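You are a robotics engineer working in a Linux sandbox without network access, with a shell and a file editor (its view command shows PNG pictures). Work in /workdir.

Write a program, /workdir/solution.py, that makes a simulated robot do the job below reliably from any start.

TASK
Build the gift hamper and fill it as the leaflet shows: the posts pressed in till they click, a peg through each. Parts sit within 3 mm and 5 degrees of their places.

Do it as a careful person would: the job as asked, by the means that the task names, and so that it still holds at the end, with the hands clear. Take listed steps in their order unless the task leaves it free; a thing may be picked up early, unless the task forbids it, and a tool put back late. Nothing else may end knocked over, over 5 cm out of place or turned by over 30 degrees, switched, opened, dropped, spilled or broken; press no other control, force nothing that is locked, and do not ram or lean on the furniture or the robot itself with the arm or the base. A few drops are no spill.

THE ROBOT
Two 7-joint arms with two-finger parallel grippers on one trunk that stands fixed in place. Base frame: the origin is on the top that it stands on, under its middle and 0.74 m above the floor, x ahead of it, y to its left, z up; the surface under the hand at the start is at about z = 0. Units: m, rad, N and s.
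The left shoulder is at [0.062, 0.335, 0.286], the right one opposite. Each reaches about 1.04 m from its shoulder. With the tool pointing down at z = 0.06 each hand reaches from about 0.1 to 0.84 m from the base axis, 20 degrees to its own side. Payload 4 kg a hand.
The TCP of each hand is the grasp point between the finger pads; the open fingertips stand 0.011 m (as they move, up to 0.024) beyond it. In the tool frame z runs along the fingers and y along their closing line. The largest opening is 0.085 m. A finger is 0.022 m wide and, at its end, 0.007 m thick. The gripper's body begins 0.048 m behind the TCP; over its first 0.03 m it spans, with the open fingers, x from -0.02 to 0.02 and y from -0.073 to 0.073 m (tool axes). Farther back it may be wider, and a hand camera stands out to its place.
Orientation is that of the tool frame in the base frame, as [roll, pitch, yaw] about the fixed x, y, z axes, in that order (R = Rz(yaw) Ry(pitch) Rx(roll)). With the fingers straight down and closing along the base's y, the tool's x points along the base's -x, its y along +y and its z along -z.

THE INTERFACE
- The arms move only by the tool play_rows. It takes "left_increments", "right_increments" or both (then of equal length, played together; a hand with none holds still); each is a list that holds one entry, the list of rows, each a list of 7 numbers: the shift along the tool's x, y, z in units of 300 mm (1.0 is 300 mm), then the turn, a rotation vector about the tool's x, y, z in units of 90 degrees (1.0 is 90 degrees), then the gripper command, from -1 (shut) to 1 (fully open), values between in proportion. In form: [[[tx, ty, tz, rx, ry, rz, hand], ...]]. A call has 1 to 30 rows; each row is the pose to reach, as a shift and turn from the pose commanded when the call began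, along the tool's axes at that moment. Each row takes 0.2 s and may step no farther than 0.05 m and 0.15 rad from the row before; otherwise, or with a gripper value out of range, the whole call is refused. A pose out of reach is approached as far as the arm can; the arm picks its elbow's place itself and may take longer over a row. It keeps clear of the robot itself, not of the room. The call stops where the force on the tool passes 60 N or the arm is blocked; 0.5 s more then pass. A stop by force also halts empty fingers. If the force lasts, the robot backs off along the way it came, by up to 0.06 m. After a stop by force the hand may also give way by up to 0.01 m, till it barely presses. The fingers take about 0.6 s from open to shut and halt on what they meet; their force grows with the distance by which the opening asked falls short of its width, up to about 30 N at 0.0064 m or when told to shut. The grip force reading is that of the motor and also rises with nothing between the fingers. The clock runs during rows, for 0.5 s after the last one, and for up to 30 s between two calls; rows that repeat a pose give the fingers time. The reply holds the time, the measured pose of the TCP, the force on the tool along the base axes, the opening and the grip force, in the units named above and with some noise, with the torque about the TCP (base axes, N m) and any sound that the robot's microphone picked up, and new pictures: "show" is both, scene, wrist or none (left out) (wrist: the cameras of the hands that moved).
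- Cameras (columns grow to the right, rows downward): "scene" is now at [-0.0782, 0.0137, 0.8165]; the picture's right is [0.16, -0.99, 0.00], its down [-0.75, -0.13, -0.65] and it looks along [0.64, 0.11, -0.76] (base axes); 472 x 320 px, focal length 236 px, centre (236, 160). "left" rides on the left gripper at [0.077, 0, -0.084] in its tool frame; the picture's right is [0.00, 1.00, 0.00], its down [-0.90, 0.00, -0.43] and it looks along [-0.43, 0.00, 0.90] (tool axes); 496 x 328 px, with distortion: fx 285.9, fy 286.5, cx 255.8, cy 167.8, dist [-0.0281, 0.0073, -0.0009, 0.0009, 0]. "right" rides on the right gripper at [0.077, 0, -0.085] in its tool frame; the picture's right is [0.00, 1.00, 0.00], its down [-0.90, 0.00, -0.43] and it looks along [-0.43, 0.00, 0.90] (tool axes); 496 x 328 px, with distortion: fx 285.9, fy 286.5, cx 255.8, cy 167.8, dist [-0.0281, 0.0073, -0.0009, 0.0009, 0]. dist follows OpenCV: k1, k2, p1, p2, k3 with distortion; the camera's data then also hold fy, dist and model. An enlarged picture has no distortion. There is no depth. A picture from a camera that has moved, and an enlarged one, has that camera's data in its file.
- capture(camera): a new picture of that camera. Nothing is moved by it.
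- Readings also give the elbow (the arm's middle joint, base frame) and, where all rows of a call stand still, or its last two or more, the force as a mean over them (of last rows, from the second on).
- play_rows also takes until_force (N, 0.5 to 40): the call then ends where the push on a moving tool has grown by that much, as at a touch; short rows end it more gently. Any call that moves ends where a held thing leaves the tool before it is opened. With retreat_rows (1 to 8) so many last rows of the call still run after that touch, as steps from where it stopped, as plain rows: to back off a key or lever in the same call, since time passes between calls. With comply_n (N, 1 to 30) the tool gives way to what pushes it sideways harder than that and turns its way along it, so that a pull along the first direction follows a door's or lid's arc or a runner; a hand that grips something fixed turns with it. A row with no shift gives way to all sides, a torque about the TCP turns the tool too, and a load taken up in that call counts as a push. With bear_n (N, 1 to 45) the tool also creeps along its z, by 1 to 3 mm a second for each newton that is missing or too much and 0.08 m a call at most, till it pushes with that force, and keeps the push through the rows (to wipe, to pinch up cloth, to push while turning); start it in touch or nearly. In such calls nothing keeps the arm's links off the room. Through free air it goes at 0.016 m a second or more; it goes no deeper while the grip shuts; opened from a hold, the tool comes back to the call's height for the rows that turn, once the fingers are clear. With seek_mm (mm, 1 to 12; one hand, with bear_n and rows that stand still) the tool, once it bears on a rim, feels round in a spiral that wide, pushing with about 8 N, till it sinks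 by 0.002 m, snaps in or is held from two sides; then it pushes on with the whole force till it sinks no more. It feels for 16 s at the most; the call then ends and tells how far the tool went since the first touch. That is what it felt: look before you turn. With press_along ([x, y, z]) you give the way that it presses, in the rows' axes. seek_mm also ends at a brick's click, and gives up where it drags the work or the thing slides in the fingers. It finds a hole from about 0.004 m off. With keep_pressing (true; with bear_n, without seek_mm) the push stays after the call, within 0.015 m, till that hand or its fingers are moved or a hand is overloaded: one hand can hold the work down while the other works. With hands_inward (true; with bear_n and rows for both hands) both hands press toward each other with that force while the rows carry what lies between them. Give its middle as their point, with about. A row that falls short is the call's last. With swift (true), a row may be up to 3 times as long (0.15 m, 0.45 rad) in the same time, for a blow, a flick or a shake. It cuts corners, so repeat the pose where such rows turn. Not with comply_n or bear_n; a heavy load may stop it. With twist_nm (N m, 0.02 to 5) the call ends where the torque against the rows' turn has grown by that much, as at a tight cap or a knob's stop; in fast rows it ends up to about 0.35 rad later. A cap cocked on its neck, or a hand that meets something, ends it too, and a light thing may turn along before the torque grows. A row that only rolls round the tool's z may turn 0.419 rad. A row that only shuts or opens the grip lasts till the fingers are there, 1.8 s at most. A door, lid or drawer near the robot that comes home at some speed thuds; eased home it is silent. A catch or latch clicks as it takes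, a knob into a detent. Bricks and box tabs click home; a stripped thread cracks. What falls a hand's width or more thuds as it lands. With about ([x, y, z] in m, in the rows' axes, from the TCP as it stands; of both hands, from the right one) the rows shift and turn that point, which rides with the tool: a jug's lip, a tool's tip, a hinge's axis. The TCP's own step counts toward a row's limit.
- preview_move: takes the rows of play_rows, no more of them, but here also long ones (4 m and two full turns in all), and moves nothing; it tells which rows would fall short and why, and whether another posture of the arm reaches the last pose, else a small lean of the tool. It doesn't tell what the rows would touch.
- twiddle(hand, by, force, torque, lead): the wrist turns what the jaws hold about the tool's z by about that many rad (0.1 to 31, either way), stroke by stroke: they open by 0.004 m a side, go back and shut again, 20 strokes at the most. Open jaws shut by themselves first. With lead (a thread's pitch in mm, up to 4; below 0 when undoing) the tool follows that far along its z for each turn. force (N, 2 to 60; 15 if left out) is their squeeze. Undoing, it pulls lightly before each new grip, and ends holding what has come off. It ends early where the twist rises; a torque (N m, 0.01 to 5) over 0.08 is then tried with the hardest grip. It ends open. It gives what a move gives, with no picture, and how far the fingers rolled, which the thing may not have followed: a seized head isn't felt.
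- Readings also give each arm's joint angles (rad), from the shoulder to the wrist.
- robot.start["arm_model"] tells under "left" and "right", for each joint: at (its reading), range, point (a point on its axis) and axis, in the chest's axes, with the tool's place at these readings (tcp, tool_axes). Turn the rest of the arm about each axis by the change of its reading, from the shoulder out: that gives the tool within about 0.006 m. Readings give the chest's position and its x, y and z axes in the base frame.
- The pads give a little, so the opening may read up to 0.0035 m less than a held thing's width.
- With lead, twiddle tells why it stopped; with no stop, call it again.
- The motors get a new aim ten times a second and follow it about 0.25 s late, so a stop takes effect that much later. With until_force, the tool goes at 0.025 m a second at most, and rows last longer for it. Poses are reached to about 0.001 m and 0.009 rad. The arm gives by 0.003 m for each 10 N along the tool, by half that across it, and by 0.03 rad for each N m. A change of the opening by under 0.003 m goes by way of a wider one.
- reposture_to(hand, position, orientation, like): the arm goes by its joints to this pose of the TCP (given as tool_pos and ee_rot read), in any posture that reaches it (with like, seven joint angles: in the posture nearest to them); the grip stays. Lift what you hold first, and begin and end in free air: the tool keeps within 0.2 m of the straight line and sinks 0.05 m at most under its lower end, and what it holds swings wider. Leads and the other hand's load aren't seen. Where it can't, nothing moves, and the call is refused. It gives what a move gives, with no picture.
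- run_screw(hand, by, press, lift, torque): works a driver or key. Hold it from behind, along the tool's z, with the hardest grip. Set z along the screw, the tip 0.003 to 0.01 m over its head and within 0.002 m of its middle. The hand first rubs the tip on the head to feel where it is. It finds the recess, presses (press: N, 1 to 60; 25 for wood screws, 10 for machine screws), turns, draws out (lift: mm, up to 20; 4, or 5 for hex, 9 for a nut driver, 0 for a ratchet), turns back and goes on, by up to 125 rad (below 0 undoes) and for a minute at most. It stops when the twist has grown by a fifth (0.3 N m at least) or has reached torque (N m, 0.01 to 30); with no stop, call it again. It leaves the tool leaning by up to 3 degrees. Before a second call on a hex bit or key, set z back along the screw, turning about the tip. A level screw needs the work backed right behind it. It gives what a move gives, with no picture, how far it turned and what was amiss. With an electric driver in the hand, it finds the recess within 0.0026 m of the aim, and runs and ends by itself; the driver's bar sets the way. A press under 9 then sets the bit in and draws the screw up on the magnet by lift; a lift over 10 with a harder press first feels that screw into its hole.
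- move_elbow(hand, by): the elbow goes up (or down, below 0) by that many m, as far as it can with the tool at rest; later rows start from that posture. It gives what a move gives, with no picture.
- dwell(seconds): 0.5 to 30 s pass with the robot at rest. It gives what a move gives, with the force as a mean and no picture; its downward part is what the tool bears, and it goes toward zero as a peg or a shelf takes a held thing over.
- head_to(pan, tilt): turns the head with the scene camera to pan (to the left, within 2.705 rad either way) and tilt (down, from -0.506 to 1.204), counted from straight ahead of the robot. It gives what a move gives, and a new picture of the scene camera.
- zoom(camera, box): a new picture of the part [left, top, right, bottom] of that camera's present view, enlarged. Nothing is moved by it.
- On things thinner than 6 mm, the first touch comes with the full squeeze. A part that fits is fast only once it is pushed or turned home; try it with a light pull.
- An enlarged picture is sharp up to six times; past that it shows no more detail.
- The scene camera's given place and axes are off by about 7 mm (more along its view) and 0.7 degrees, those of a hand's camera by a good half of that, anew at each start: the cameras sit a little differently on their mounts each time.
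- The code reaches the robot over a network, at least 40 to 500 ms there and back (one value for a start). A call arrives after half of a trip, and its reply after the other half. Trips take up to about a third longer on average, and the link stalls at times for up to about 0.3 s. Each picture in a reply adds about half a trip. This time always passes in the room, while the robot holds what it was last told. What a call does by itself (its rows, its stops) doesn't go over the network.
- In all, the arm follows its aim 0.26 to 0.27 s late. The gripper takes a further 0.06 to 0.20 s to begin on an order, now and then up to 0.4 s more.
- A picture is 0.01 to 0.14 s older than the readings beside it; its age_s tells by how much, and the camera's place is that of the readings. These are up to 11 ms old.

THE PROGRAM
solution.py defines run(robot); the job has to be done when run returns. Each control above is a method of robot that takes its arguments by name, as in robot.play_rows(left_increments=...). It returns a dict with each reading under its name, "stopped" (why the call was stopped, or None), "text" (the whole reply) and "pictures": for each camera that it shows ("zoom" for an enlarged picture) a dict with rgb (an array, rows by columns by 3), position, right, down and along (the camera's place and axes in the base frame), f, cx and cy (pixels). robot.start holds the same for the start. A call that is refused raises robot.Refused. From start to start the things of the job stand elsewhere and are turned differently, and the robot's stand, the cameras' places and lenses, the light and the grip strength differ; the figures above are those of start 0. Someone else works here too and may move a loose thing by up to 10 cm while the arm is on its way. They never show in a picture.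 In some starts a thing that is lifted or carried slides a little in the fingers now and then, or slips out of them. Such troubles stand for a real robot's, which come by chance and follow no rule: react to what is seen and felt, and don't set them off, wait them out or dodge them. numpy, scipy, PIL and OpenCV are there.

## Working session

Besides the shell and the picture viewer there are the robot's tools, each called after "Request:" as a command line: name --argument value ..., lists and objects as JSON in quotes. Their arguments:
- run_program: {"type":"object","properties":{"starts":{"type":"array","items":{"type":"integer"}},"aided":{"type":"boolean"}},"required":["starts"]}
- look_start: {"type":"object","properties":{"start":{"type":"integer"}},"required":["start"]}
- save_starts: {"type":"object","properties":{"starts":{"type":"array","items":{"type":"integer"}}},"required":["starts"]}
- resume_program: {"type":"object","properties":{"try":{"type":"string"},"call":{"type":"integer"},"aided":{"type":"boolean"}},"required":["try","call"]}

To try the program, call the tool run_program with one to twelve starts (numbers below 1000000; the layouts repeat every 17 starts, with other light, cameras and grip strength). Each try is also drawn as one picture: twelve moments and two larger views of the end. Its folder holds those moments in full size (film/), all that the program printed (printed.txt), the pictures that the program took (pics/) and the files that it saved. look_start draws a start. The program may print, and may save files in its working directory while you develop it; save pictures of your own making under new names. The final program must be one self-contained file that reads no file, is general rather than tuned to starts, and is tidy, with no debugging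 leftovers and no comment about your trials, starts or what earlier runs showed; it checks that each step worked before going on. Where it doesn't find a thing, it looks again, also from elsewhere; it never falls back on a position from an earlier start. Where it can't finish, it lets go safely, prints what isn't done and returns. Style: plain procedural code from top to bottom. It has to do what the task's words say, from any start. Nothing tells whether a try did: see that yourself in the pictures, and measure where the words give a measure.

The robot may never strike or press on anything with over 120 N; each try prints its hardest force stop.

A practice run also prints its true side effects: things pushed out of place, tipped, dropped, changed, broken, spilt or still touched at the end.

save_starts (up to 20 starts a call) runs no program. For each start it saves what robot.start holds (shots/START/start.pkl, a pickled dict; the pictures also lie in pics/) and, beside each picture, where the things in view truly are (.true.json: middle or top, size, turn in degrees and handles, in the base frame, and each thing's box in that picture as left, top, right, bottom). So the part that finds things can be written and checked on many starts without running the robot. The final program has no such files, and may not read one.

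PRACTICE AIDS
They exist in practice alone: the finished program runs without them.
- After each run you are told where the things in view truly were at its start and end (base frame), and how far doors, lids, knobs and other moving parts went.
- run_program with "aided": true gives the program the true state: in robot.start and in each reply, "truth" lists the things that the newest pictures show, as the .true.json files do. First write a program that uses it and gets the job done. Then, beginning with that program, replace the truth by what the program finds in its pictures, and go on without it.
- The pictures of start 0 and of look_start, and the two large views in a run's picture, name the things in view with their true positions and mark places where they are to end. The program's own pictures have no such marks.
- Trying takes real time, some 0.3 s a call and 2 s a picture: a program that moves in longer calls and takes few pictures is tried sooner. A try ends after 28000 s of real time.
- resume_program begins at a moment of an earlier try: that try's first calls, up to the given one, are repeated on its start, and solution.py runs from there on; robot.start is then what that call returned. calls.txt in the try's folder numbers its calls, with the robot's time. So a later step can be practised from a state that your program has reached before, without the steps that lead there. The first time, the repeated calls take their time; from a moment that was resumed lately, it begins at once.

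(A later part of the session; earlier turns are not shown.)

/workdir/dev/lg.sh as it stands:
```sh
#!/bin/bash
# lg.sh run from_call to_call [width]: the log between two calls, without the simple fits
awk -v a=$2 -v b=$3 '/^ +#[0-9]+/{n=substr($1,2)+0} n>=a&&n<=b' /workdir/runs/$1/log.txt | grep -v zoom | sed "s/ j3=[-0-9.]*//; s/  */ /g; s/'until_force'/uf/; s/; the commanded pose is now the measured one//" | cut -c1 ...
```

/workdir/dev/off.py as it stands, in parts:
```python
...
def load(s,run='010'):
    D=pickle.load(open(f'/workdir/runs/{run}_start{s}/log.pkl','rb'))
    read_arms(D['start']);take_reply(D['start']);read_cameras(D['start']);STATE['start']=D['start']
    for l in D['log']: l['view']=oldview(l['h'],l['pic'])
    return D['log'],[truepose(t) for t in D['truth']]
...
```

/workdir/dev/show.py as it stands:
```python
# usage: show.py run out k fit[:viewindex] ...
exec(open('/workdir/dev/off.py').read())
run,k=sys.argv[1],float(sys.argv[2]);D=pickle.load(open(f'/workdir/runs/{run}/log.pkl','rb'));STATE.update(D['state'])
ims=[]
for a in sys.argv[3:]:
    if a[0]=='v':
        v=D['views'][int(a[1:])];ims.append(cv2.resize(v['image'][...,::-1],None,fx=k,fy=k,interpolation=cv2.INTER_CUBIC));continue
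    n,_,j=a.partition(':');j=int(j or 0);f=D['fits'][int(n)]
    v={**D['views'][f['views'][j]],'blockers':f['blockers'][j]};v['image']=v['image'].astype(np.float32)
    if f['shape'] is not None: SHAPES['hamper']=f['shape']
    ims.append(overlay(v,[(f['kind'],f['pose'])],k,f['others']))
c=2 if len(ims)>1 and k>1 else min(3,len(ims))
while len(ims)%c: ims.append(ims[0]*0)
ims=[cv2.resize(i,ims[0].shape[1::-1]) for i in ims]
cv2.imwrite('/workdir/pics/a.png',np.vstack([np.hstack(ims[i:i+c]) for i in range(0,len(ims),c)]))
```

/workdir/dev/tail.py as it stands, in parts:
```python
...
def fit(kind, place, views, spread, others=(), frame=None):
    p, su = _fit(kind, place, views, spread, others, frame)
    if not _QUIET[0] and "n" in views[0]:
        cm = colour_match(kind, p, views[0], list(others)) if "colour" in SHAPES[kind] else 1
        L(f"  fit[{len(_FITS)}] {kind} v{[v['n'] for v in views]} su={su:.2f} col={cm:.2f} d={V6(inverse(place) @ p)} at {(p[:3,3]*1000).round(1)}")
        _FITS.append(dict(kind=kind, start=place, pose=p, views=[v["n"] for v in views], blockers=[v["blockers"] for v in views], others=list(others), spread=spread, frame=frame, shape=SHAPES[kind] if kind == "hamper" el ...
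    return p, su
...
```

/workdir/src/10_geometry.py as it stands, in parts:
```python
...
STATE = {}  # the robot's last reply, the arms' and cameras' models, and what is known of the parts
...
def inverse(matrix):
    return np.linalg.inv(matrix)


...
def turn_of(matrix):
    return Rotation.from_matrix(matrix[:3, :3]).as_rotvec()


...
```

View /workdir/runs/018_start12/film.png

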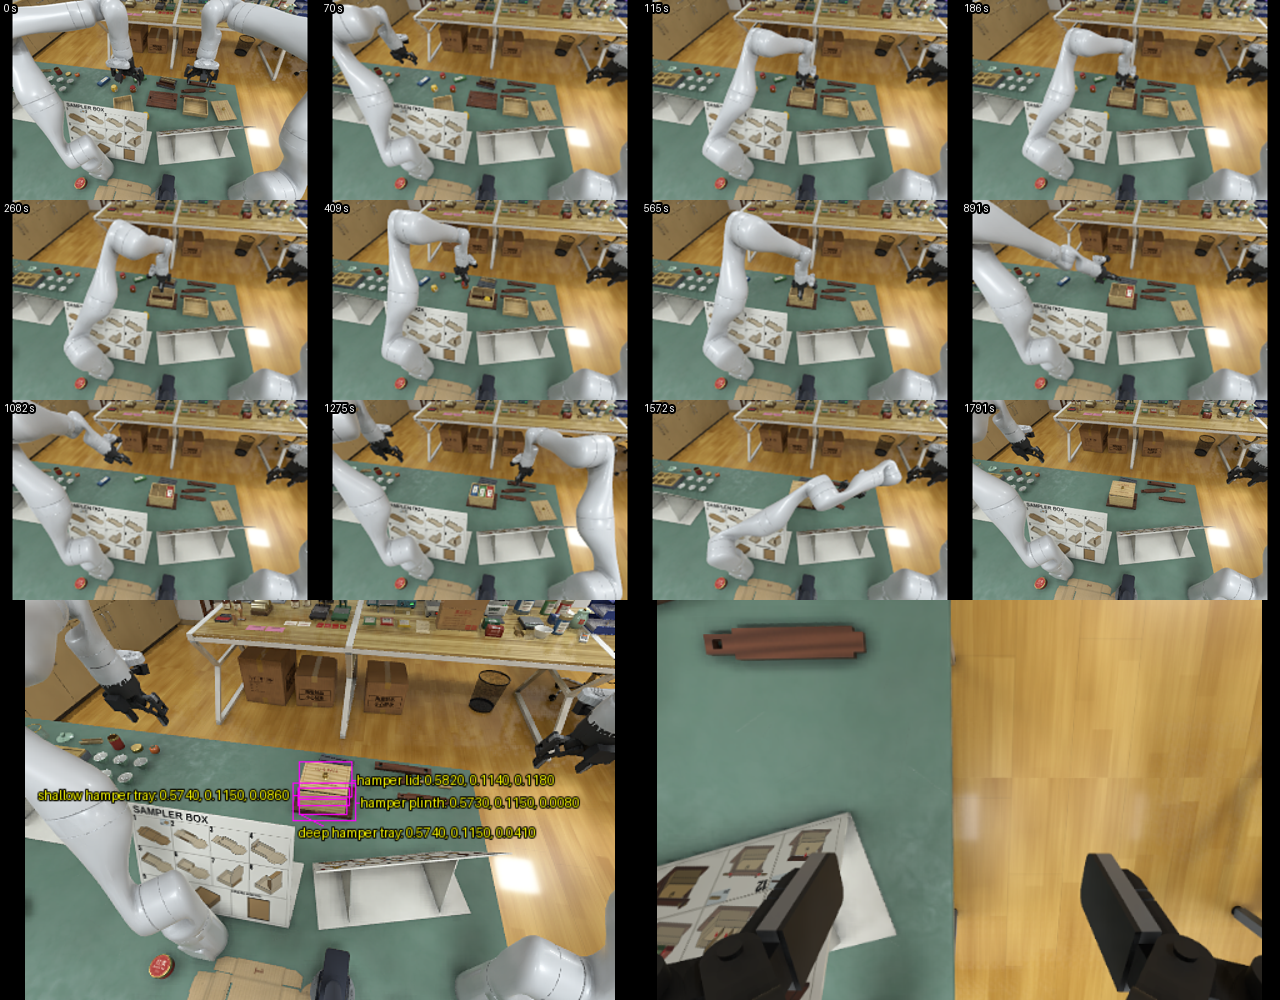

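```bash
cd /workdir && dev/lg.sh 018_start12 22 91 170 | grep -v "fit.*deep tray" | cut -c1-150
```

```text
 missing after []
STEP 0 deep tray call 22 cpu 37
 > choose deep tray cpu 37
 > overview cpu 37
 #23 t=81 l n=9 [620.2 101.7 225.3] F [-0.8, -0.1, 0.5] T [0.07, -0.06, 0.0] o=85.2/0
 #24 t=83 l n=9 [632.7 89.1 199.8] F [-0.2, -0.4, -0.2] T [-0.03, 0.02, -0.01] o=85.2/0
 #25 t=85 l move_elbow {'by': 0.1} [632.6 89. 200.1] F [0.3, -0.2, 0.2] T [-0.01, -0.01, 0.01] o=85.2/0 left hand out of reach, approached as far as t
 fit[0] hamper v[26] su=0.95 col=1.00 d=[0.68 0.03 0.23] [ 0.4 -0. 0.4] at [572.5 113.7 0.2]
 > take deep tray left cost=0.0 open=26 grasp=[ 0. -59. 63.05] [ 0. 3141.6 0. ] cpu 37
 #27 t=86 l n=1 [632.7 89.1 199.9] F [-0.2, 0.1, 0.5] T [-0.02, 0.02, 0.01] o=26.2/0
 #28 t=89 l n=11 [559.8 301. 155.9] F [0.2, -0.6, 0.9] T [0.04, -0.01, 0.0] o=26.2/0
 #29 t=92 l n=10 [415.5 408.4 123.8] F [-0.6, 0.6, -0.1] T [0.01, -0.01, 0.0] o=26.2/0
 #30 t=93 l move_elbow {'by': 0.1} [415.5 408.3 123.7] F [-0.8, -0.1, -0.2] T [0.0, 0.01, 0.01] o=26.2/0 left hand out of reach, approached as far as 
 #32 t=95 l n=4 [417. 407.2 92.6] F [0.2, -0.4, -0.3] T [0.0, -0.03, 0.02] o=26.2/0
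 #34 t=96 l n=2 [417.2 407.4 92.9] F [-0.1, 0.4, 0.2] T [0.0, -0.02, -0.01] o=26.2/0
 #35 t=97 l n=2 [416.8 407.4 93.1] F [-0.8, -0.6, 0.0] T [0.01, 0.02, -0.01] o=26.2/0
 lined up [-0.12 0.62 -0.05] [-1.6 -4. 1.4]
 #36 t=100 l n=11 {uf: 5} [417. 406.8 62.6] F [-0.5, -0.8, 0.0] T [0.03, 0.04, 0.02] o=26.2/0
 #37 t=101 l n=1 [417.1 406.9 62.6] F [-0.5, 0.0, 0.6] T [0.01, 0.09, -0.05] o=5.9/21
 #38 t=103 l n=7 [415.7 407.5 123.8] F [1.3, -0.5, -2.3] T [0.12, 0.05, 0.0] o=5.9/22
 LOAD moved 0.5mm 3mrad [0.39 0.21 0.25] [ 1.4 -1.3 1.8]
 > seat_part deep tray cpu 38
 > aim_at_seat deep tray cpu 38
 #40 t=106 l n=11 [573.2 275.4 146.3] F [0.7, -0.3, -0.7] T [0.05, -0.04, 0.01] o=5.9/22
 #41 t=109 l n=10 [630. 114.6 114.2] F [-0.8, 0.7, -1.6] T [-0.02, -0.12, -0.04] o=5.9/21
 LOAD moved 0.5mm 3mrad [-0.06 0.2 -0.42] [-1.4 2.1 0.8]
 #43 t=111 l n=4 [632.3 114.6 84.8] F [0.1, -0.7, -1.5] T [0.01, -0.12, -0.03] o=5.9/22
 LOAD moved 0.0mm 0mrad [ 0.02 0.01 -0. ] [ 0. -0.1 0.1]
 fit[12] hamper v[26, 42, 44] su=0.90 col=1.00 d=[-0.08 -0.18 0.49] [0.7 0.8 1.2] at [572.7 113.6 0.5]
 fit[13] plinth v[26, 42, 44] su=0.90 col=0.89 d=[-0.04 -0.03 0.12] [0.1 0.2 0.2] at [572.8 113.6 0.6]
 #45 t=113 l n=2 [632.1 113.8 80.8] F [-0.6, -0.2, -1.4] T [0.08, 0.0, -0.06] o=5.9/22
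 #46 t=114 l n=2 [632. 114.8 81. ] F [0.3, -0.1, 0.3] T [0.0, 0.02, 0.01] o=5.9/21
 #47 t=115 l n=2 [631.8 114.8 81.4] F [-0.6, 0.0, -1.1] T [-0.01, 0.02, 0.0] o=5.9/21
 #48 t=116 l n=2 [632. 114.8 81.2] F [0.4, 0.1, -0.8] T [0.02, -0.01, 0.02] o=5.9/21
 #49 t=117 l n=2 [632.4 114.6 81. ] F [-1.8, -0.6, -0.7] T [0.0, 0.07, 0.06] o=5.9/22
 #50 t=118 l n=2 [632.5 114.7 81. ] F [-1.2, -0.6, -0.5] T [-0.07, 0.04, 0.04] o=5.9/21
 lined up [-0.02 -0.26 -0.17] [ 4.5 -5.3 0.1]
 > enter deep tray cpu 39
 #51 t=119 l n=5 {uf: 3} [632.4 114.7 81.1] F [0.2, -0.5, -1.6] T [0.02, 0.01, 0.03] o=5.9/21 stopped in row 3 (left hand): UF
 #52 t=120 l n=2 [632.7 114.8 87.9] F [0.0, -0.5, -2.9] T [-0.01, -0.15, 0.0] o=5.9/21
 > aim_at_seat deep tray cpu 39
 #53 t=122 l n=5 [630.2 115. 116.9] F [0.2, -0.4, -1.9] T [0.0, -0.13, -0.01] o=5.9/22
 LOAD moved 1.6mm 2mrad [ 0.07 -0.02 -1.61] [ 0.1 -1.7 0.5]
 #55 t=124 l n=4 [631.7 114.5 84.2] F [-0.2, -0.8, -2.0] T [0.01, -0.12, -0.01] o=5.9/22
 LOAD moved 0.0mm 0mrad [ 0.02 -0.01 0. ] [ 0. 0.1 -0.2]
 fit[20] hamper v[26, 54, 56] su=0.90 col=1.00 d=[-0.01 -0.01 0.52] [0.7 0.9 0.3] at [572.7 113.6 0.5]
 fit[21] plinth v[26, 54, 56] su=0.91 col=0.89 d=[-0.04 -0.03 0.12] [ 0.1 0.2 -0.2] at [572.8 113.6 0.6]
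 #57 t=126 l n=2 [632.1 113.8 82.2] F [0.1, 0.5, -2.7] T [0.03, -0.11, -0.02] o=5.9/22
 #58 t=127 l n=2 [632.1 114.9 82.7] F [0.3, 0.2, -1.9] T [-0.03, -0.12, -0.01] o=5.9/21
 #59 t=128 l n=2 [632.6 114.7 83.1] F [-2.6, -0.9, -1.5] T [-0.01, 0.02, 0.01] o=5.9/22
 lined up [-0.03 -0.39 -0.64] [-2.8 -0. -0.4]
 > enter deep tray cpu 39
 #60 t=129 l n=6 {uf: 3} [632.7 115. 81. ] F [-0.4, 0.0, -1.6] T [0.08, 0.0, -0.01] o=5.9/22 stopped in row 5 (left hand): UF
 #61 t=130 l n=2 [633.5 114.7 91.3] F [-0.9, 0.5, -2.6] T [-0.03, -0.13, -0.01] o=5.9/22
 > aim_at_seat deep tray cpu 39
 #62 t=132 l n=5 [632.2 116. 118. ] F [0.6, 0.2, -2.3] T [0.03, -0.12, -0.02] o=5.9/22
 LOAD moved 0.1mm 1mrad [-0.03 -0.03 -0.07] [-0.5 -0.4 -0.2]
 #64 t=134 l n=4 [632.7 113.5 84.1] F [0.6, 1.1, -1.1] T [0.03, -0.12, -0.04] o=5.9/22
 LOAD moved 0.0mm 1mrad [0.03 0.01 0.04] [ 0.4 -0.2 0.2]
 fit[28] hamper v[26, 63, 65] su=0.80 col=1.00 d=[0.06 0.14 0.29] [ 0.5 0.1 -1. ] at [572.6 113.7 0.3]
 fit[29] plinth v[26, 63, 65] su=0.80 col=0.89 d=[-0.01 -0.01 0.05] [ 0.1 0.1 -0.1] at [572.6 113.7 0.3]
 #66 t=136 l n=2 [630.8 113.6 82.4] F [0.7, -0.2, -1.0] T [0.05, -0.07, 0.05] o=5.9/21
 #67 t=137 l n=2 [631.7 114.9 81.9] F [0.4, 0.1, -1.9] T [0.03, -0.05, -0.02] o=5.9/22
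 #68 t=138 l n=2 [631.9 113.8 82.4] F [0.5, -0.3, -2.1] T [0.02, -0.11, -0.04] o=5.9/22
 #69 t=139 l n=2 [631.8 115. 82.4] F [-0.7, -1.0, -1.9] T [0.02, -0.11, -0.02] o=5.9/22
 lined up [-0.34 0.21 -0.19] [ 2.3 1.3 -1.3]
 > enter deep tray cpu 40
 #70 t=140 l n=6 {uf: 3} [631.6 114.9 81. ] F [-0.4, 0.4, -1.9] T [0.01, -0.03, -0.01] o=5.9/22 stopped in row 5 (left hand): UF
 #71 t=158 l n=3 {'bear_n': 8, 'press_along': [-0.0, -0.01, 1.0], 'seek_mm': 2} [632.5 115.2 79.9] F [-3.7, 3.2, 6.5] T [0.0, 0.12, -0.05] o=5.9/21 th
 #72 t=159 l n=2 [633.1 114.4 85.6] F [0.2, -0.1, -2.9] T [0.03, -0.11, -0.01] o=5.9/21
 > aim_at_seat deep tray cpu 40
 #73 t=160 l n=5 [631.7 115.9 116.9] F [0.0, 0.1, -2.0] T [0.03, -0.11, -0.01] o=5.9/22
 LOAD moved 0.1mm 1mrad [ 0.03 -0.02 0.04] [-0.1 -0.6 -0.4]
 #75 t=162 l n=4 [632.4 113.6 84.8] F [0.8, 0.3, -0.4] T [-0.01, -0.04, -0.03] o=5.9/21
 LOAD moved 0.0mm 1mrad [-0.03 -0.03 -0.02] [-0.2 0.9 -0.2]
 fit[36] hamper v[26, 74, 76] su=0.88 col=1.00 d=[0.05 0.1 0.15] [ 0.4 -0.3 -1. ] at [572.5 113.7 0.1]
 fit[37] plinth v[26, 74, 76] su=0.88 col=0.89 d=[-0.01 -0. 0.02] [ 0.1 -0.1 -0. ] at [572.5 113.7 0.2]
 #77 t=164 l n=2 [630.9 114.3 82. ] F [-0.1, 0.3, -2.1] T [-0.02, -0.13, -0.06] o=5.9/22
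 #78 t=165 l n=2 [632. 114.4 82.7] F [-1.3, 0.7, -1.5] T [0.0, 0.01, -0.05] o=5.9/22
 #79 t=166 l n=2 [631.5 114.3 81.9] F [-1.8, -0.6, -2.7] T [0.01, -0.02, -0.02] o=5.9/22
 #80 t=167 l n=2 [631.9 114.3 82.3] F [-2.7, -0.2, -2.6] T [0.02, 0.02, -0.01] o=5.9/22
 lined up [ 0.32 -0.03 -0.29] [-2.8 2.1 0.3]
 > enter deep tray cpu 41
 #81 t=169 l n=6 {uf: 3} [632.5 115.5 80. ] F [-0.2, -0.2, -1.3] T [0.06, -0.02, -0.06] o=5.9/21 stopped in row 6 (left hand): UF
 #82 t=186 l n=3 {'bear_n': 8, 'press_along': [-0.0, -0.0, 1.0], 'seek_mm': 2} [632.7 115.7 79.4] F [-4.2, 0.2, 5.8] T [-0.05, 0.07, 0.2] o=5.9/21 the
 > let_go cpu 41
 #83 t=188 l n=1 [632.5 115.5 79.5] F [-0.5, 0.2, -0.1] T [-0.03, -0.02, -0.01] o=10.3/0
 #84 t=190 l n=6 [633.6 115.7 134.5] F [0.2, 0.1, 0.0] T [0.0, -0.01, 0.02] o=10.3/0
 > look_round cpu 41
 #85 t=192 l n=9 [600.1 129.2 157. ] F [-0.2, 0.6, -0.1] T [-0.05, -0.02, 0.0] o=10.3/0
 #86 t=195 l n=9 [539.2 123.8 175.3] F [0.5, -0.1, 0.2] T [0.01, 0.01, 0.0] o=10.3/0
 #87 t=196 l move_elbow {'by': 0.1} [539.2 123.9 175. ] F [-0.3, -0.5, 0.4] T [0.01, 0.03, 0.01] o=10.3/0 left hand out of reach, approached as far as
 #88 t=197 l n=1 [539.2 123.9 174.9] F [0.4, -0.5, 0.0] T [0.02, -0.01, -0.01] o=85.2/0
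 #90 t=200 l n=7 [587.2 114. 179. ] F [0.1, 0.2, 0.1] T [-0.01, 0.02, 0.04] o=85.2/0
 fit[38] hamper v[89] su=0.90 col=1.00 d=[ 0.22 -0.02 0.1 ] [ 0.3 -0. -3.4] at [572.5 113.9 0.1]
 fit[39] hamper v[91] su=0.91 col=1.00 d=[ 0.24 -0.15 0.04] [ 0.3 0. -0.3] at [572.7 114.2 0. ]
 fit[40] hamper v[89, 91] su=0.92 col=1.00 d=[0. 0. 0.11] [ 0.5 0. -0.1] at [572.5 113.9 0.1]
 SEATED deep tray miss=1.2 [ 0.81 -0.6 0.12] [ 0.3 0.6 -1.4]
STEP 1 long divider call 91 cpu 42
 > choose long divider cpu 42
 > overview cpu 42
```

```bash
cd /workdir && dev/lg.sh 018_start12 668 735 170 | cut -c1-160
```

```text
 fit[314] lid v[668] su=0.96 col=0.91 d=[-0.19 0.35 0. ] [-0. -0. 0.4] at [ 555.2 -309.3 0. ]
 #669 t=1280 r n=2 [ 555.6 -310.5 63.8] F [0.3, 0.0, -0.1] T [-0.01, -0.01, 0.01] o=31.7/0
 #670 t=1282 r n=2 [ 556. -311.5 63.9] F [0.0, 0.2, -0.7] T [0.0, 0.0, 0.0] o=31.7/0
 lined up [ 0.6 0.18 -0.37] [-3.3 2. -2.5]
 #671 t=1284 r n=9 {uf: 5} [ 556.5 -312.1 38.2] F [0.1, 0.1, 0.9] T [0.0, -0.01, 0.02] o=31.7/0
 #672 t=1285 r n=1 [ 556.5 -312.1 38.4] F [1.0, -0.1, 0.4] T [0.0, -0.08, 0.05] o=19.0/21
 #673 t=1287 r n=7 [ 556.1 -311.9 99.5] F [-1.1, 0.1, -1.4] T [-0.01, 0.0, 0.01] o=19.0/22
 fit[315] lid v[674] su=0.94 col=0.89 d=[ 0.33 -1.66 0.5 ] [-3.1 -1.9 -1.5] at [ 555.1 -308.5 61. ]
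 fit[316] lid v[674] su=0.94 col=0.89 d=[ 0.25 -1.69 0.51] [-4.4 -4. -1.7] at [ 555.2 -308.4 61. ]
 fit[317] lid v[674] su=0.94 col=0.89 d=[ 0.25 -1.69 0.52] [-4.4 -4. -1.7] at [ 555.2 -308.4 61. ]
 LOAD moved 1.8mm 4mrad [ 0.33 -1.66 0.5 ] [-3.1 -1.9 -1.5]
 > seat_part lid cpu 248
 > aim_at_seat lid cpu 248
 #675 t=1291 r n=11 [ 615. -112.5 163.1] F [0.6, 0.0, -2.2] T [-0.03, 0.08, 0.01] o=19.0/22
 #676 t=1294 r n=11 [565.5 112.6 179.3] F [1.0, 0.5, -1.6] T [-0.01, 0.03, -0.01] o=19.0/22
 fit[318] lid v[677] su=0.86 col=0.89 d=[ 0.28 -1.3 0.52] [-3. -1.6 -1.1] at [568.4 110.9 141.6]
 fit[319] lid v[677] su=0.85 col=0.89 d=[ 0.21 -1.32 0.55] [-4.2 -3.3 -1.3] at [568.4 110.9 141.6]
 fit[320] lid v[677] su=0.91 col=0.89 d=[0.25 6.77 0.59] [-0.7 -3.5 -2.9] at [560.3 110.7 141.7]
 LOAD moved 0.4mm 1mrad [-0.05 0.36 0.02] [0.1 0.3 0.4]
 #678 t=1295 r n=4 [569.9 113.2 148.9] F [-0.2, -0.6, -2.0] T [0.0, 0.0, -0.01] o=19.0/22
 fit[321] lid v[679] su=0.95 col=0.89 d=[ 0.28 -1.74 0.51] [-3.8 -1.6 -2. ] at [573.6 111.5 111.2]
 fit[322] lid v[679] su=0.95 col=0.89 d=[ 0.21 -1.77 0.52] [-5.5 -3.4 -2.1] at [573.6 111.4 111.2]
 fit[323] lid v[679] su=0.95 col=0.89 d=[ 0.21 -1.77 0.52] [-5.5 -3.4 -2.1] at [573.6 111.4 111.2]
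 LOAD moved 0.4mm 1mrad [ 0. -0.44 -0.01] [-0.8 -0. -0.9]
 fit[324] hamper v[662, 677, 679] su=0.87 col=1.00 d=[ 0.01 0.03 -0.29] [-0.4 -1.1 -0.4] at [572.7 112.9 -0.3]
 fit[325] shallow tray v[662, 677, 679] su=0.88 col=0.82 d=[-0.01 -0.01 -0.03] [-0.4 -0.1 0.4] at [572.7 112.8 64.7]
 #680 t=1297 r n=2 [568.8 114.8 144.6] F [-0.2, -0.4, -2.6] T [0.03, 0.03, 0.02] o=19.0/22
 #681 t=1298 r n=2 [569.3 113.7 145.6] F [0.0, -0.1, -2.2] T [-0.03, 0.01, -0.02] o=19.0/22
 #682 t=1300 r n=2 [568.1 113. 144.9] F [0.3, -0.8, -0.8] T [-0.04, -0.01, -0.01] o=19.0/22
 #683 t=1301 r n=2 [568.2 112.8 144.7] F [0.9, -0.4, -1.5] T [0.01, -0.01, 0.02] o=19.0/22
 lined up [ 0.17 -0.39 0.4 ] [-0.3 -0. 0.8]
 > enter lid cpu 249
 #684 t=1302 r n=5 {uf: 3} [568.9 112.9 142.7] F [-0.1, 0.9, -1.8] T [-0.04, -0.07, -0.01] o=19.0/22 stopped in row 5 (right hand): UF
 #685 t=1304 r n=2 [567.8 111.2 152.4] F [0.0, 0.3, -1.4] T [-0.04, -0.01, 0.0] o=19.0/22
 > aim_at_seat lid cpu 249
 #686 t=1305 r n=4 [566.9 112.9 180.5] F [0.8, -0.6, -1.5] T [0.02, 0.01, 0.02] o=19.0/22
 fit[326] lid v[687] su=0.79 col=0.89 d=[-0.4 -1.35 0.61] [-5.3 2.1 -1.2] at [569.8 110.2 142.5]
 fit[327] lid v[687] su=0.81 col=0.91 d=[-0.3 -2.88 0.64] [-12. 4.9 -3.7] at [571.3 110.3 142.5]
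 fit[328] lid v[687] su=0.91 col=0.88 d=[-0.24 6.63 0.63] [-7.5 4.8 -4.9] at [561.8 110.2 142.6]
 LOAD moved 8.4mm 8mrad [-0.53 8.37 0.15] [-3.7 6.4 -2.9]
 #688 t=1307 r n=4 [578.4 115.4 148.3] F [0.0, 0.4, -1.3] T [0.01, -0.01, -0.01] o=19.0/22
 fit[329] lid v[689] su=0.91 col=0.87 d=[ 0.01 -0. 0. ] [-0.1 0. -0.3] at [573.4 112.7 110.4]
 fit[330] lid v[689] su=0.91 col=0.87 d=[ 0.01 -0. -0. ] [-0.2 -0. -0.4] at [573.4 112.7 110.4]
 fit[331] lid v[689] su=0.95 col=0.89 d=[ 0.01 -8.53 -0.05] [-4.5 0.5 0.5] at [581.9 112.9 110.4]
 LOAD moved 0.0mm 0mrad [ 0.01 -0. 0. ] [-0.1 0. -0.3]
 fit[332] hamper v[662, 687, 689] su=0.59 col=1.00 d=[-0. -0.01 -0.3 ] [-0.7 -1.1 0.2] at [572.7 112.9 -0.3]
 fit[333] shallow tray v[662, 687, 689] su=0.68 col=0.82 d=[-0.01 -0.01 -0.04] [-0.4 -0.1 0.2] at [572.7 112.8 64.7]
 #690 t=1309 r n=2 [578.6 115. 145.5] F [0.1, 1.1, -1.5] T [-0.03, 0.05, 0.01] o=19.0/22
 #691 t=1310 r n=2 [576.8 113.8 144.9] F [0.2, 0.3, -2.4] T [0.0, 0.04, 0.0] o=19.0/22
 #692 t=1311 r n=2 [576.8 112.9 144.5] F [0.0, -0.1, -1.4] T [-0.05, -0.02, -0.03] o=19.0/22
 lined up [0.28 0.01 0.44] [ 0.3 -7.5 2.4]
 > enter lid cpu 251
 #693 t=1313 r n=5 {uf: 3} [576.7 114. 141.8] F [-0.2, 0.1, -0.9] T [-0.03, -0.02, -0.01] o=19.0/22 stopped in row 5 (right hand): UF
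 > push_home lid cpu 251
 #694 t=1315 r n=3 {uf: 6} [576.9 114.1 141.8] F [0.2, -0.1, 1.4] T [-0.05, -0.01, -0.02] o=19.0/21 stopped in row 3 (right hand): UF
 > let_go cpu 251
 #695 t=1316 r n=1 [576.9 114. 141.7] F [-0.4, 0.6, 0.0] T [0.03, 0.02, 0.0] o=21.6/0
 #696 t=1317 r n=5 [577.3 113.7 202.1] F [-0.2, -0.8, 0.4] T [0.04, 0.02, 0.0] o=21.9/0
 > look_round cpu 251
 #697 t=1320 r n=8 [543.6 104.7 243.1] F [-0.3, -0.1, 0.5] T [-0.02, 0.02, 0.03] o=21.5/0
 #698 t=1321 r n=1 [543.7 104.8 242.9] F [-0.2, 0.1, 0.2] T [-0.04, 0.02, 0.03] o=85.2/0
 #700 t=1324 r n=11 [456.8 179.5 248.1] F [-0.5, -1.1, 0.5] T [0.0, 0.01, 0.02] o=85.2/0
 #701 t=1327 r move_elbow {'by': 0.1} [456.4 180. 247.9] F [1.0, 0.2, -0.8] T [0.01, -0.01, -0.01] o=85.2/0 right hand out of reach, approached as far as the ar
 #702 t=1329 r n=10 [523.1 47.3 222.3] F [-0.1, 0.3, -0.2] T [-0.02, 0.01, 0.0] o=85.2/0
 fit[334] hamper v[699] su=0.00 col=1.00 d=[ 0. -0. 0.] [ 0. 0. -0.] at [572.7 112.9 0. ]
 fit[335] hamper v[703] su=0.64 col=1.00 d=[ 0.27 -0.69 -0.12] [ 0.1 -0.9 -0.8] at [573.4 113.2 -0.1]
 fit[336] hamper v[699, 703] su=0.69 col=1.00 d=[ 0.06 0.06 -0.12] [-0.6 -0.7 0.3] at [572.7 113. -0.1]
 fit[337] lid v[699, 703] su=0.56 col=0.95 d=[ 0.05 -1.39 0.2 ] [-0.5 -0.7 -9.1] at [574. 113. 101.1]
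 fit[338] lid v[703, 699] su=0.71 col=0.94 d=[-0.35 -0.07 1.78] [-49.3 -4.7 -18.1] at [572.7 112.6 102.7]
 fit[339] lid v[703, 699] su=0.71 col=0.94 d=[-1.41 0.35 -1.38] [-49.9 -4.5 -14.6] at [572.7 112.6 102.7]
 SEATED lid miss=2.2 [ 0.05 -1.39 0.2 ] [-0.5 -0.7 -9.1]
STEP 14 post call 703 cpu 252
 > choose post cpu 252
 > overview cpu 253
 #704 t=1335 r n=15 [598.4 74.3 250.4] F [-0.5, 0.5, -0.5] T [-0.01, 0.0, -0.01] o=85.2/0
 #705 t=1339 r n=15 [575.3 -5.4 224.7] F [-0.1, -0.7, -0.2] T [0.03, -0.03, 0.03] o=85.2/0
 fit[340] hamper v[706] su=0.67 col=1.00 d=[ 1.92 -5.07 0.75] [ 0. -1.2 -13.8] at [577.7 115. 0.8]
 > take post right cost=0.9 open=46 grasp=[27.91 -0. 26.64] [ -0. -2791.6 -0. ] cpu 253
 #707 t=1340 r n=1 [575.3 -5.3 224.7] F [0.1, 0.1, -0.3] T [-0.01, -0.02, 0.04] o=46.4/0
 #708 t=1344 r n=13 [525.8 -33. 138.5] F [0.1, 0.0, -0.1] T [0.01, 0.01, 0.04] o=46.4/0
 #709 t=1347 r n=13 [630.2 -74.6 84.4] F [-0.1, 0.2, -1.2] T [0.01, 0.03, -0.01] o=46.4/0
 #710 t=1348 r move_elbow {'by': 0.1} [630.4 -74.4 84.7] F [-0.1, 0.0, 0.0] T [0.02, 0.02, 0.0] o=46.4/0 right hand out of reach, approached as far as the arm c
 fit[341] post v[711] su=0.94 col=0.92 d=[ 0.48 1.41 -0. ] [-0. 0. -0.4] at [ 628.3 -103.3 -0. ]
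 #712 t=1350 r n=4 [628.7 -75.6 45.2] F [0.0, 0.4, -0.3] T [0.04, -0.02, -0.01] o=46.4/0
 fit[342] post v[713] su=0.92 col=0.93 d=[-0.12 0.27 -0. ] [-0. 0. 0.1] at [ 628.1 -103.4 -0. ]
 #714 t=1351 r n=2 [629.9 -75.4 44.8] F [-0.3, -0.2, 0.2] T [0.04, -0.01, 0.04] o=46.4/0
 #715 t=1352 r n=2 [629.9 -75.5 44.8] F [0.7, 0.5, 0.0] T [0.01, -0.01, -0.02] o=46.4/0
 #716 t=1354 r n=2 [628.5 -75.5 45. ] F [1.2, -0.4, 0.1] T [-0.01, 0.04, 0.02] o=46.4/0
 lined up [ 0.1 -0.45 -0.31] [ 1.9 -1. -0.8]
 #717 t=1356 r n=7 {uf: 5} [627.9 -75.7 26.3] F [-0.2, 1.3, 0.3] T [-0.01, 0.03, 0.06] o=46.4/0
 #718 t=1357 r n=1 [628. -76. 26.7] F [-0.7, -0.4, 0.1] T [0.02, 0.02, 0.02] o=33.8/22
 #719 t=1359 r n=7 [627.9 -75.8 86.5] F [0.4, 0.0, 0.6] T [0.0, 0.0, 0.0] o=33.8/22
 fit[343] post v[720] su=0.92 col=0.95 d=[-0.03 -0.34 0.28] [-0.2 1.9 8.1] at [ 626.2 -103.5 59.7]
 fit[344] post v[720] su=0.92 col=0.94 d=[ 0.09 -0.31 0.6 ] [-2.4 6.9 9.8] at [ 626.2 -103.3 60. ]
 fit[345] post v[720] su=0.92 col=0.94 d=[ 0.17 -0.31 0.58] [-2.3 8.7 9.8] at [ 626.2 -103.3 60. ]
 LOAD moved 0.4mm 8mrad [-0.03 -0.34 0.28] [-0.2 1.9 8.1]
 > seat_part post cpu 254
 > aim_at_seat post cpu 254
 #721 t=1363 r n=16 [527. -21.1 219.3] F [0.2, -0.2, 0.4] T [-0.01, 0.0, 0.01] o=33.8/22
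 #722 t=1367 r n=16 [577.3 6.5 171.9] F [-0.9, 0.4, -0.4] T [-0.02, 0.01, -0.02] o=33.8/21
 fit[346] post v[723] su=0.88 col=0.87 d=[ 0.13 -0.37 -0.03] [-0.1 -0.2 6.8] at [575.4 32.4 145.6]
 fit[347] post v[723] su=0.87 col=0.87 d=[ 0.51 -0.32 -0.28] [-2.4 3.4 9.6] at [575.4 32.7 146. ]
 fit[348] post v[723] su=0.88 col=0.87 d=[ 0.88 -0.32 -0.57] [-2.3 11.7 9.5] at [575.4 32.9 146.4]
 LOAD moved 0.4mm 2mrad [ 0.17 -0.04 -0.31] [ 0.1 -2.1 -1.3]
 #724 t=1369 r n=4 [579.8 7.2 141.7] F [0.2, 0.0, -0.7] T [0.0, 0.02, 0.01] o=33.8/22
 fit[349] post v[725] su=0.85 col=0.89 d=[ 0.2 -0.42 -0.16] [-0.1 -1. 6.6] at [578. 33.4 115.3]
 fit[350] post v[725] su=0.84 col=0.89 d=[ 0.53 -0.39 -0.54] [-2.3 0.8 9. ] at [578. 33.8 115.7]
 fit[351] post v[725] su=0.84 col=0.89 d=[ 0.98 -0.37 -0.86] [-2.4 9.4 9.4] at [577.9 34.1 116.1]
 LOAD moved 0.1mm 1mrad [ 0.06 -0.05 -0.12] [ 0. -0.8 -0.2]
 fit[352] hamper v[706, 723, 725] su=0.56 col=1.00 d=[ 0.11 -0. 0.68] [-0.4 -1. 1.1] at [577.7 115.1 0.7]
 fit[353] plinth v[706, 723, 725] su=0.00 col=0.00 d=[ 0. 0. -0.] [0. 0. 0.] at [577.7 115.1 0.7]
 #726 t=1371 r n=2 [581. 6.9 137.7] F [0.1, -1.0, -0.3] T [0.01, -0.04, -0.01] o=33.8/22
 #727 t=1372 r n=2 [579.8 6.2 138.6] F [-0.1, -0.4, -0.7] T [-0.03, -0.02, 0.03] o=33.8/22
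 #728 t=1373 r n=2 [579.1 5.8 138.8] F [-0.1, -0.5, 0.0] T [0.01, 0.01, -0.02] o=33.8/22
 #729 t=1374 r n=2 [578.7 5.8 138.5] F [-0.3, -0.3, -0.2] T [0.0, -0.04, 0.0] o=33.8/22
 #730 t=1375 r n=2 [578.6 5.9 138.6] F [-0.1, -0.8, -1.1] T [0.01, 0.0, 0.02] o=33.8/22
 lined up [-0.16 -0.08 -0.33] [ 1.5 -4.3 -2.9]
 > enter post cpu 255
 #731 t=1377 r n=6 {uf: 3} [578.1 6.8 135.8] F [1.1, 0.8, 1.1] T [0.12, -0.03, 0.03] o=33.8/22 stopped in row 6 (right hand): UF
 #732 t=1378 r n=2 [578.1 6.8 145.7] F [-0.4, 0.2, 0.2] T [-0.01, -0.01, 0.0] o=33.8/21
 > aim_at_seat post cpu 255
 #733 t=1381 r n=11 [579.3 5.5 173.9] F [0.2, 0.1, -0.6] T [-0.01, 0.04, 0.0] o=33.8/22
 fit[354] post v[734] su=0.89 col=0.89 d=[ 0.12 -0.35 -0.01] [-0.1 -0.1 6.4] at [577.5 31.5 147.4]
 fit[355] post v[734] su=0.87 col=0.89 d=[ 0.48 -0.28 -0.26] [-2.4 3.7 9.6] at [577.4 31.7 147.8]
 fit[356] post v[734] su=0.88 col=0.89 d=[ 0.89 -0.27 -0.59] [-2.3 12.4 9.4] at [577.4 32. 148.2]
 LOAD moved 0.2mm 1mrad [-0.07 0.08 0.15] [ 0. 0.9 -0.3]
 #735 t=1383 r n=4 [580.4 8. 140.8] F [-0.7, 1.0, 0.0] T [-0.01, 0.02, -0.02] o=33.8/22
```

```bash
cd /workdir && export OMP_NUM_THREADS=1 OPENBLAS_NUM_THREADS=1 && python3 dev/show.py 018_start12 1.4 321 326 328 334 337:1 338:0
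```

```text
(no output)
```

View /workdir/pics/a.png

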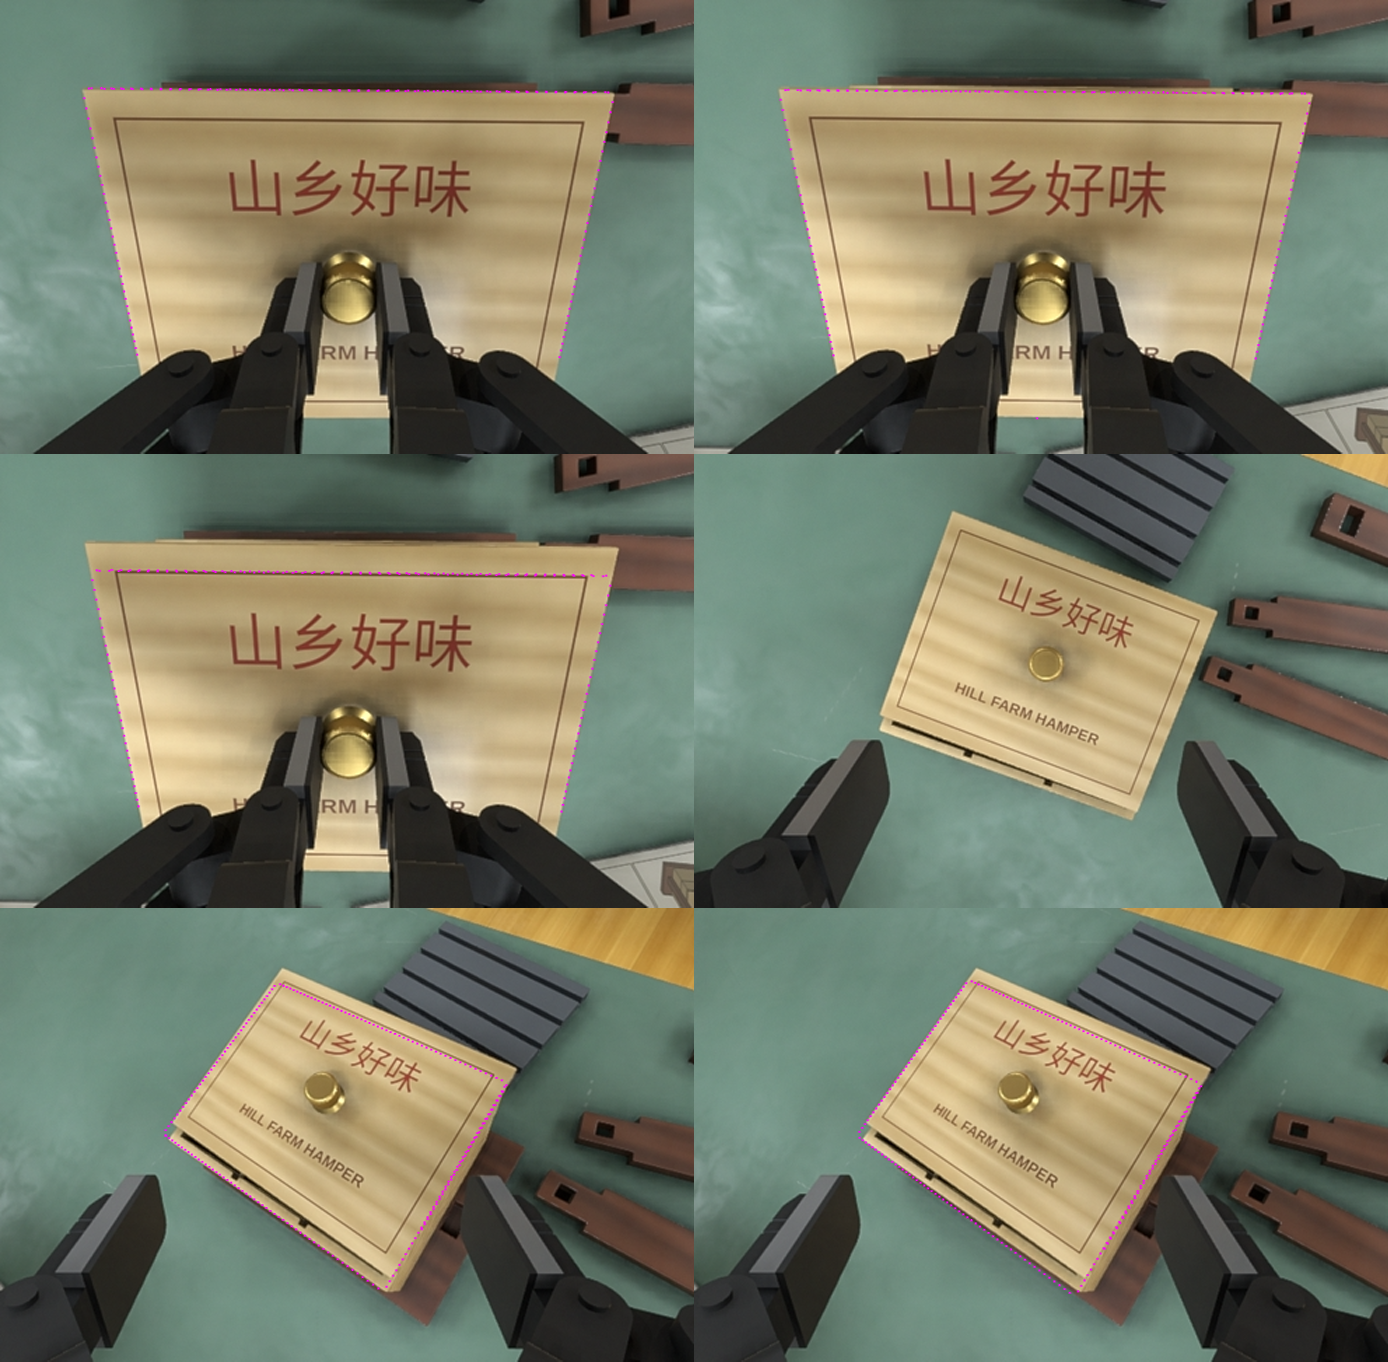

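```bash
cd /workdir && export OMP_NUM_THREADS=1 OPENBLAS_NUM_THREADS=1 && grep -B1 move_elbow runs/018_start12/log.txt | grep -o "^ *#[0-9]* \|move_elbow\|j3=[-0-9.]*" | tr '\n' ' ' | sed 's/  */ /g' | cut -c1-900; echo; grep -m1 move_elbow runs/018_start12/log.txt | cut -c100-; grep "fit.*deep tray" runs/018_start12/log.txt | head -12 | cut -c1-150
cat > /tmp/a.py <<'E'
exec(open('/workdir/dev/off.py').read())
for run in sys.argv[1:]:
  D=pickle.load(open(f'runs/{run}/log.pkl','rb'));STATE.update(D['state'])
  for kind in ('deep tray','shallow tray'):
    F=[f for f in D['fits'] if f['kind']==kind and f['frame'] is not None][:9:3]
    out=[]
    for f in F:
        v={**D['views'][f['views'][0]],'blockers':f['blockers'][0],'clear':None};v['image']=v['image'].astype(np.float32)
        p,su=fit(kind,f['start'],[v],(0.001,0.001,0.002,0.03,0.02,0.01),[],f['frame']);p0,s0=fit(kind,f['start'],[v],f['spread'],[],f['frame'])
        d=inverse(f['frame'])@p@inverse(f['start'])@f['frame']
        out.append(f"{s0:.2f}/{su:.2f} {(d[:3,3]*1000).round(1)} {(turn_of(d)*1000).round()}")
    print(run,kind,*out)
E
python3 /tmp/a.py 018_start12 018_start4 017_start14 017_start13
```

```text
 #24 j3=-0.33 #25 move_elbow j3=-0.08 #29 j3=0.41 #30 move_elbow j3=0.41 #86 j3=0.31 #87 move_elbow j3=0.31 #92 j3=0.48 #93 move_elbow j3=0.32 #94 j3=0.52 #95 move_elbow j3=0.32 #108 j3=0.31 #109 move_elbow j3=0.31 #184 j3=-0.33 #185 move_elbow j3=-0.33 #215 j3=-0.36 #216 move_elbow j3=-0.21 #217 j3=-0.43 #218 move_elbow j3=-0.31 #272 j3=1.04 #273 move_elbow j3=0.36 #300 j3=0.94 #301 move_elbow j3=0.35 #304 j3=-0.50 #305 move_elbow j3=-0.32 #318 j3=-0.32 #319 move_elbow j3=-0.02 #336 j3=0.38 #337 move_elbow j3=0.38 #340 j3=1.16 #341 move_elbow j3=0.24 #346 j3=-0.37 #347 move_elbow j3=-0.23 #348 j3=-0.33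 #349 move_elbow j3=0.07 #359 j3=0.40 #360 move_elbow j3=0.23 #389 j3=1.03 #390 move_elbow j3=0.43 #396 j3=-0.35 #397 move_elbow j3=-0.19 #439 j3=0.94 #440 move_elbow j3=0.53 #447 j3=0.32 #448 move_elbow j3=0.32 #472 j3=0.57 #473 move_elbow j3=0.41 #493 j3=-0.52 #494 move_elbow j3=-0.35 #4

o=85.2/0 j3=-0.08 left hand out of reach, approached as far as the arm can: row 1
  fit[1] deep tray v[31] su=0.95 col=0.87 d=[-0.45 -1.08  0.  ] [ 0.  -0.   1.3] at [440.7 354.2   0. ]
  fit[2] deep tray v[33] su=0.95 col=0.89 d=[-0.17  0.1   0.  ] [ 0.  -0.   0.1] at [440.9 354.2   0. ]
  fit[3] deep tray v[39] su=0.94 col=0.91 d=[0.39 0.21 0.25] [ 1.4 -1.3  1.8] at [439.  354.5  61.4]
  fit[4] deep tray v[39] su=0.93 col=0.90 d=[0.61 0.38 1.32] [ 2.6 -5.7  3.4] at [438.9 354.3  62.5]
  fit[5] deep tray v[39] su=0.93 col=0.89 d=[0.62 0.38 1.93] [ 2.3 -5.6  3.6] at [438.9 354.3  63.1]
  fit[6] deep tray v[42] su=0.92 col=0.81 d=[ 0.34  0.41 -0.17] [-0.1  0.8  2.5] at [571.3 114.4  51.1]
  fit[7] deep tray v[42] su=0.91 col=0.82 d=[ 0.49  0.4  -2.13] [ 0.5 -3.   3.5] at [571.3 114.5  49.1]
  fit[8] deep tray v[42] su=0.93 col=0.82 d=[ 0.45  0.28 -4.35] [-0.1 -3.2  3.2] at [571.4 114.5  46.9]
  fit[9] deep tray v[44] su=0.92 col=0.81 d=[ 0.35  0.42 -0.17] [-0.   0.7  2.7] at [573.4 114.3  22.2]
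  fit[10] deep tray v[44] su=0.92 col=0.83 d=[ 0.48  0.41 -1.99] [ 0.6 -2.8  3.5] at [573.4 114.4  20.4]
  fit[11] deep tray v[44] su=0.93 col=0.83 d=[ 0.46  0.31 -4.11] [ 0.2 -3.2  3.2] at [573.5 114.4  18.3]
  fit[14] deep tray v[54] su=0.92 col=0.84 d=[ 0.08 -0.03 -0.1 ] [ 0.1 -1.7  0.5] at [571.5 114.7  52.4]
018_start12 deep tray 0.94/0.92 [-0.5  0.4 -1.5] [-13.  -5.  -3.] 0.92/0.92 [-0.6  0.4  2.1] [-3. -3. -4.] 0.92/0.92 [-0.6  0.5  2.1] [-9. -3. -3.]
018_start12 shallow tray 0.93/0.92 [ 0.4 -0.1 -0.5] [ 8.  4. -4.] 0.93/0.92 [ 0.4  0.  -1.5] [ 4.  8. -4.] 0.93/0.93 [ 0.4  0.1 -1.6] [ 2.  8. -3.]
018_start4 deep tray 0.92/0.92 [ 0.6  0.1 -0.3] [9. 4. 1.] 0.92/0.93 [ 0.6  0.  -1.3] [6. 3. 1.] 0.92/0.92 [ 0.6  0.  -1.5] [7. 3. 1.]
018_start4 shallow tray 0.93/0.93 [-0.1  0.1 -0.1] [-1.  4.  1.] 0.88/0.89 [-0.3  0.   1.1] [ 2. -0.  1.] 0.91/0.91 [-0.3  0.1  1.4] [ 1. -2.  1.]
017_start14 deep tray 0.91/0.92 [ 0.6 -0.2 -0.4] [12.  7.  1.] 0.93/0.94 [ 0.6 -0.2 -1.1] [13.  6.  1.] 0.92/0.94 [ 0.6 -0.2 -1.3] [12.  5.  1.]
017_start14 shallow tray
017_start13 deep tray 0.93/0.93 [-0.3  0.2 -0.1] [-7.  8. -0.] 0.94/0.94 [-0.2  0.2 -0. ] [-7.  9. -0.] 0.95/0.93 [-0.2  0.2 -0. ] [-7.  9. -0.]
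017_start13 shallow tray 0.89/0.89 [ 0.5  0.1 -0.3] [-3.  4. -0.] 0.70/0.84 [-0.  -0.4  2.1] [  5. -20.   1.] 0.83/0.92 [ 0.5  0.6 -2.1] [-6. 25. -0.]
```

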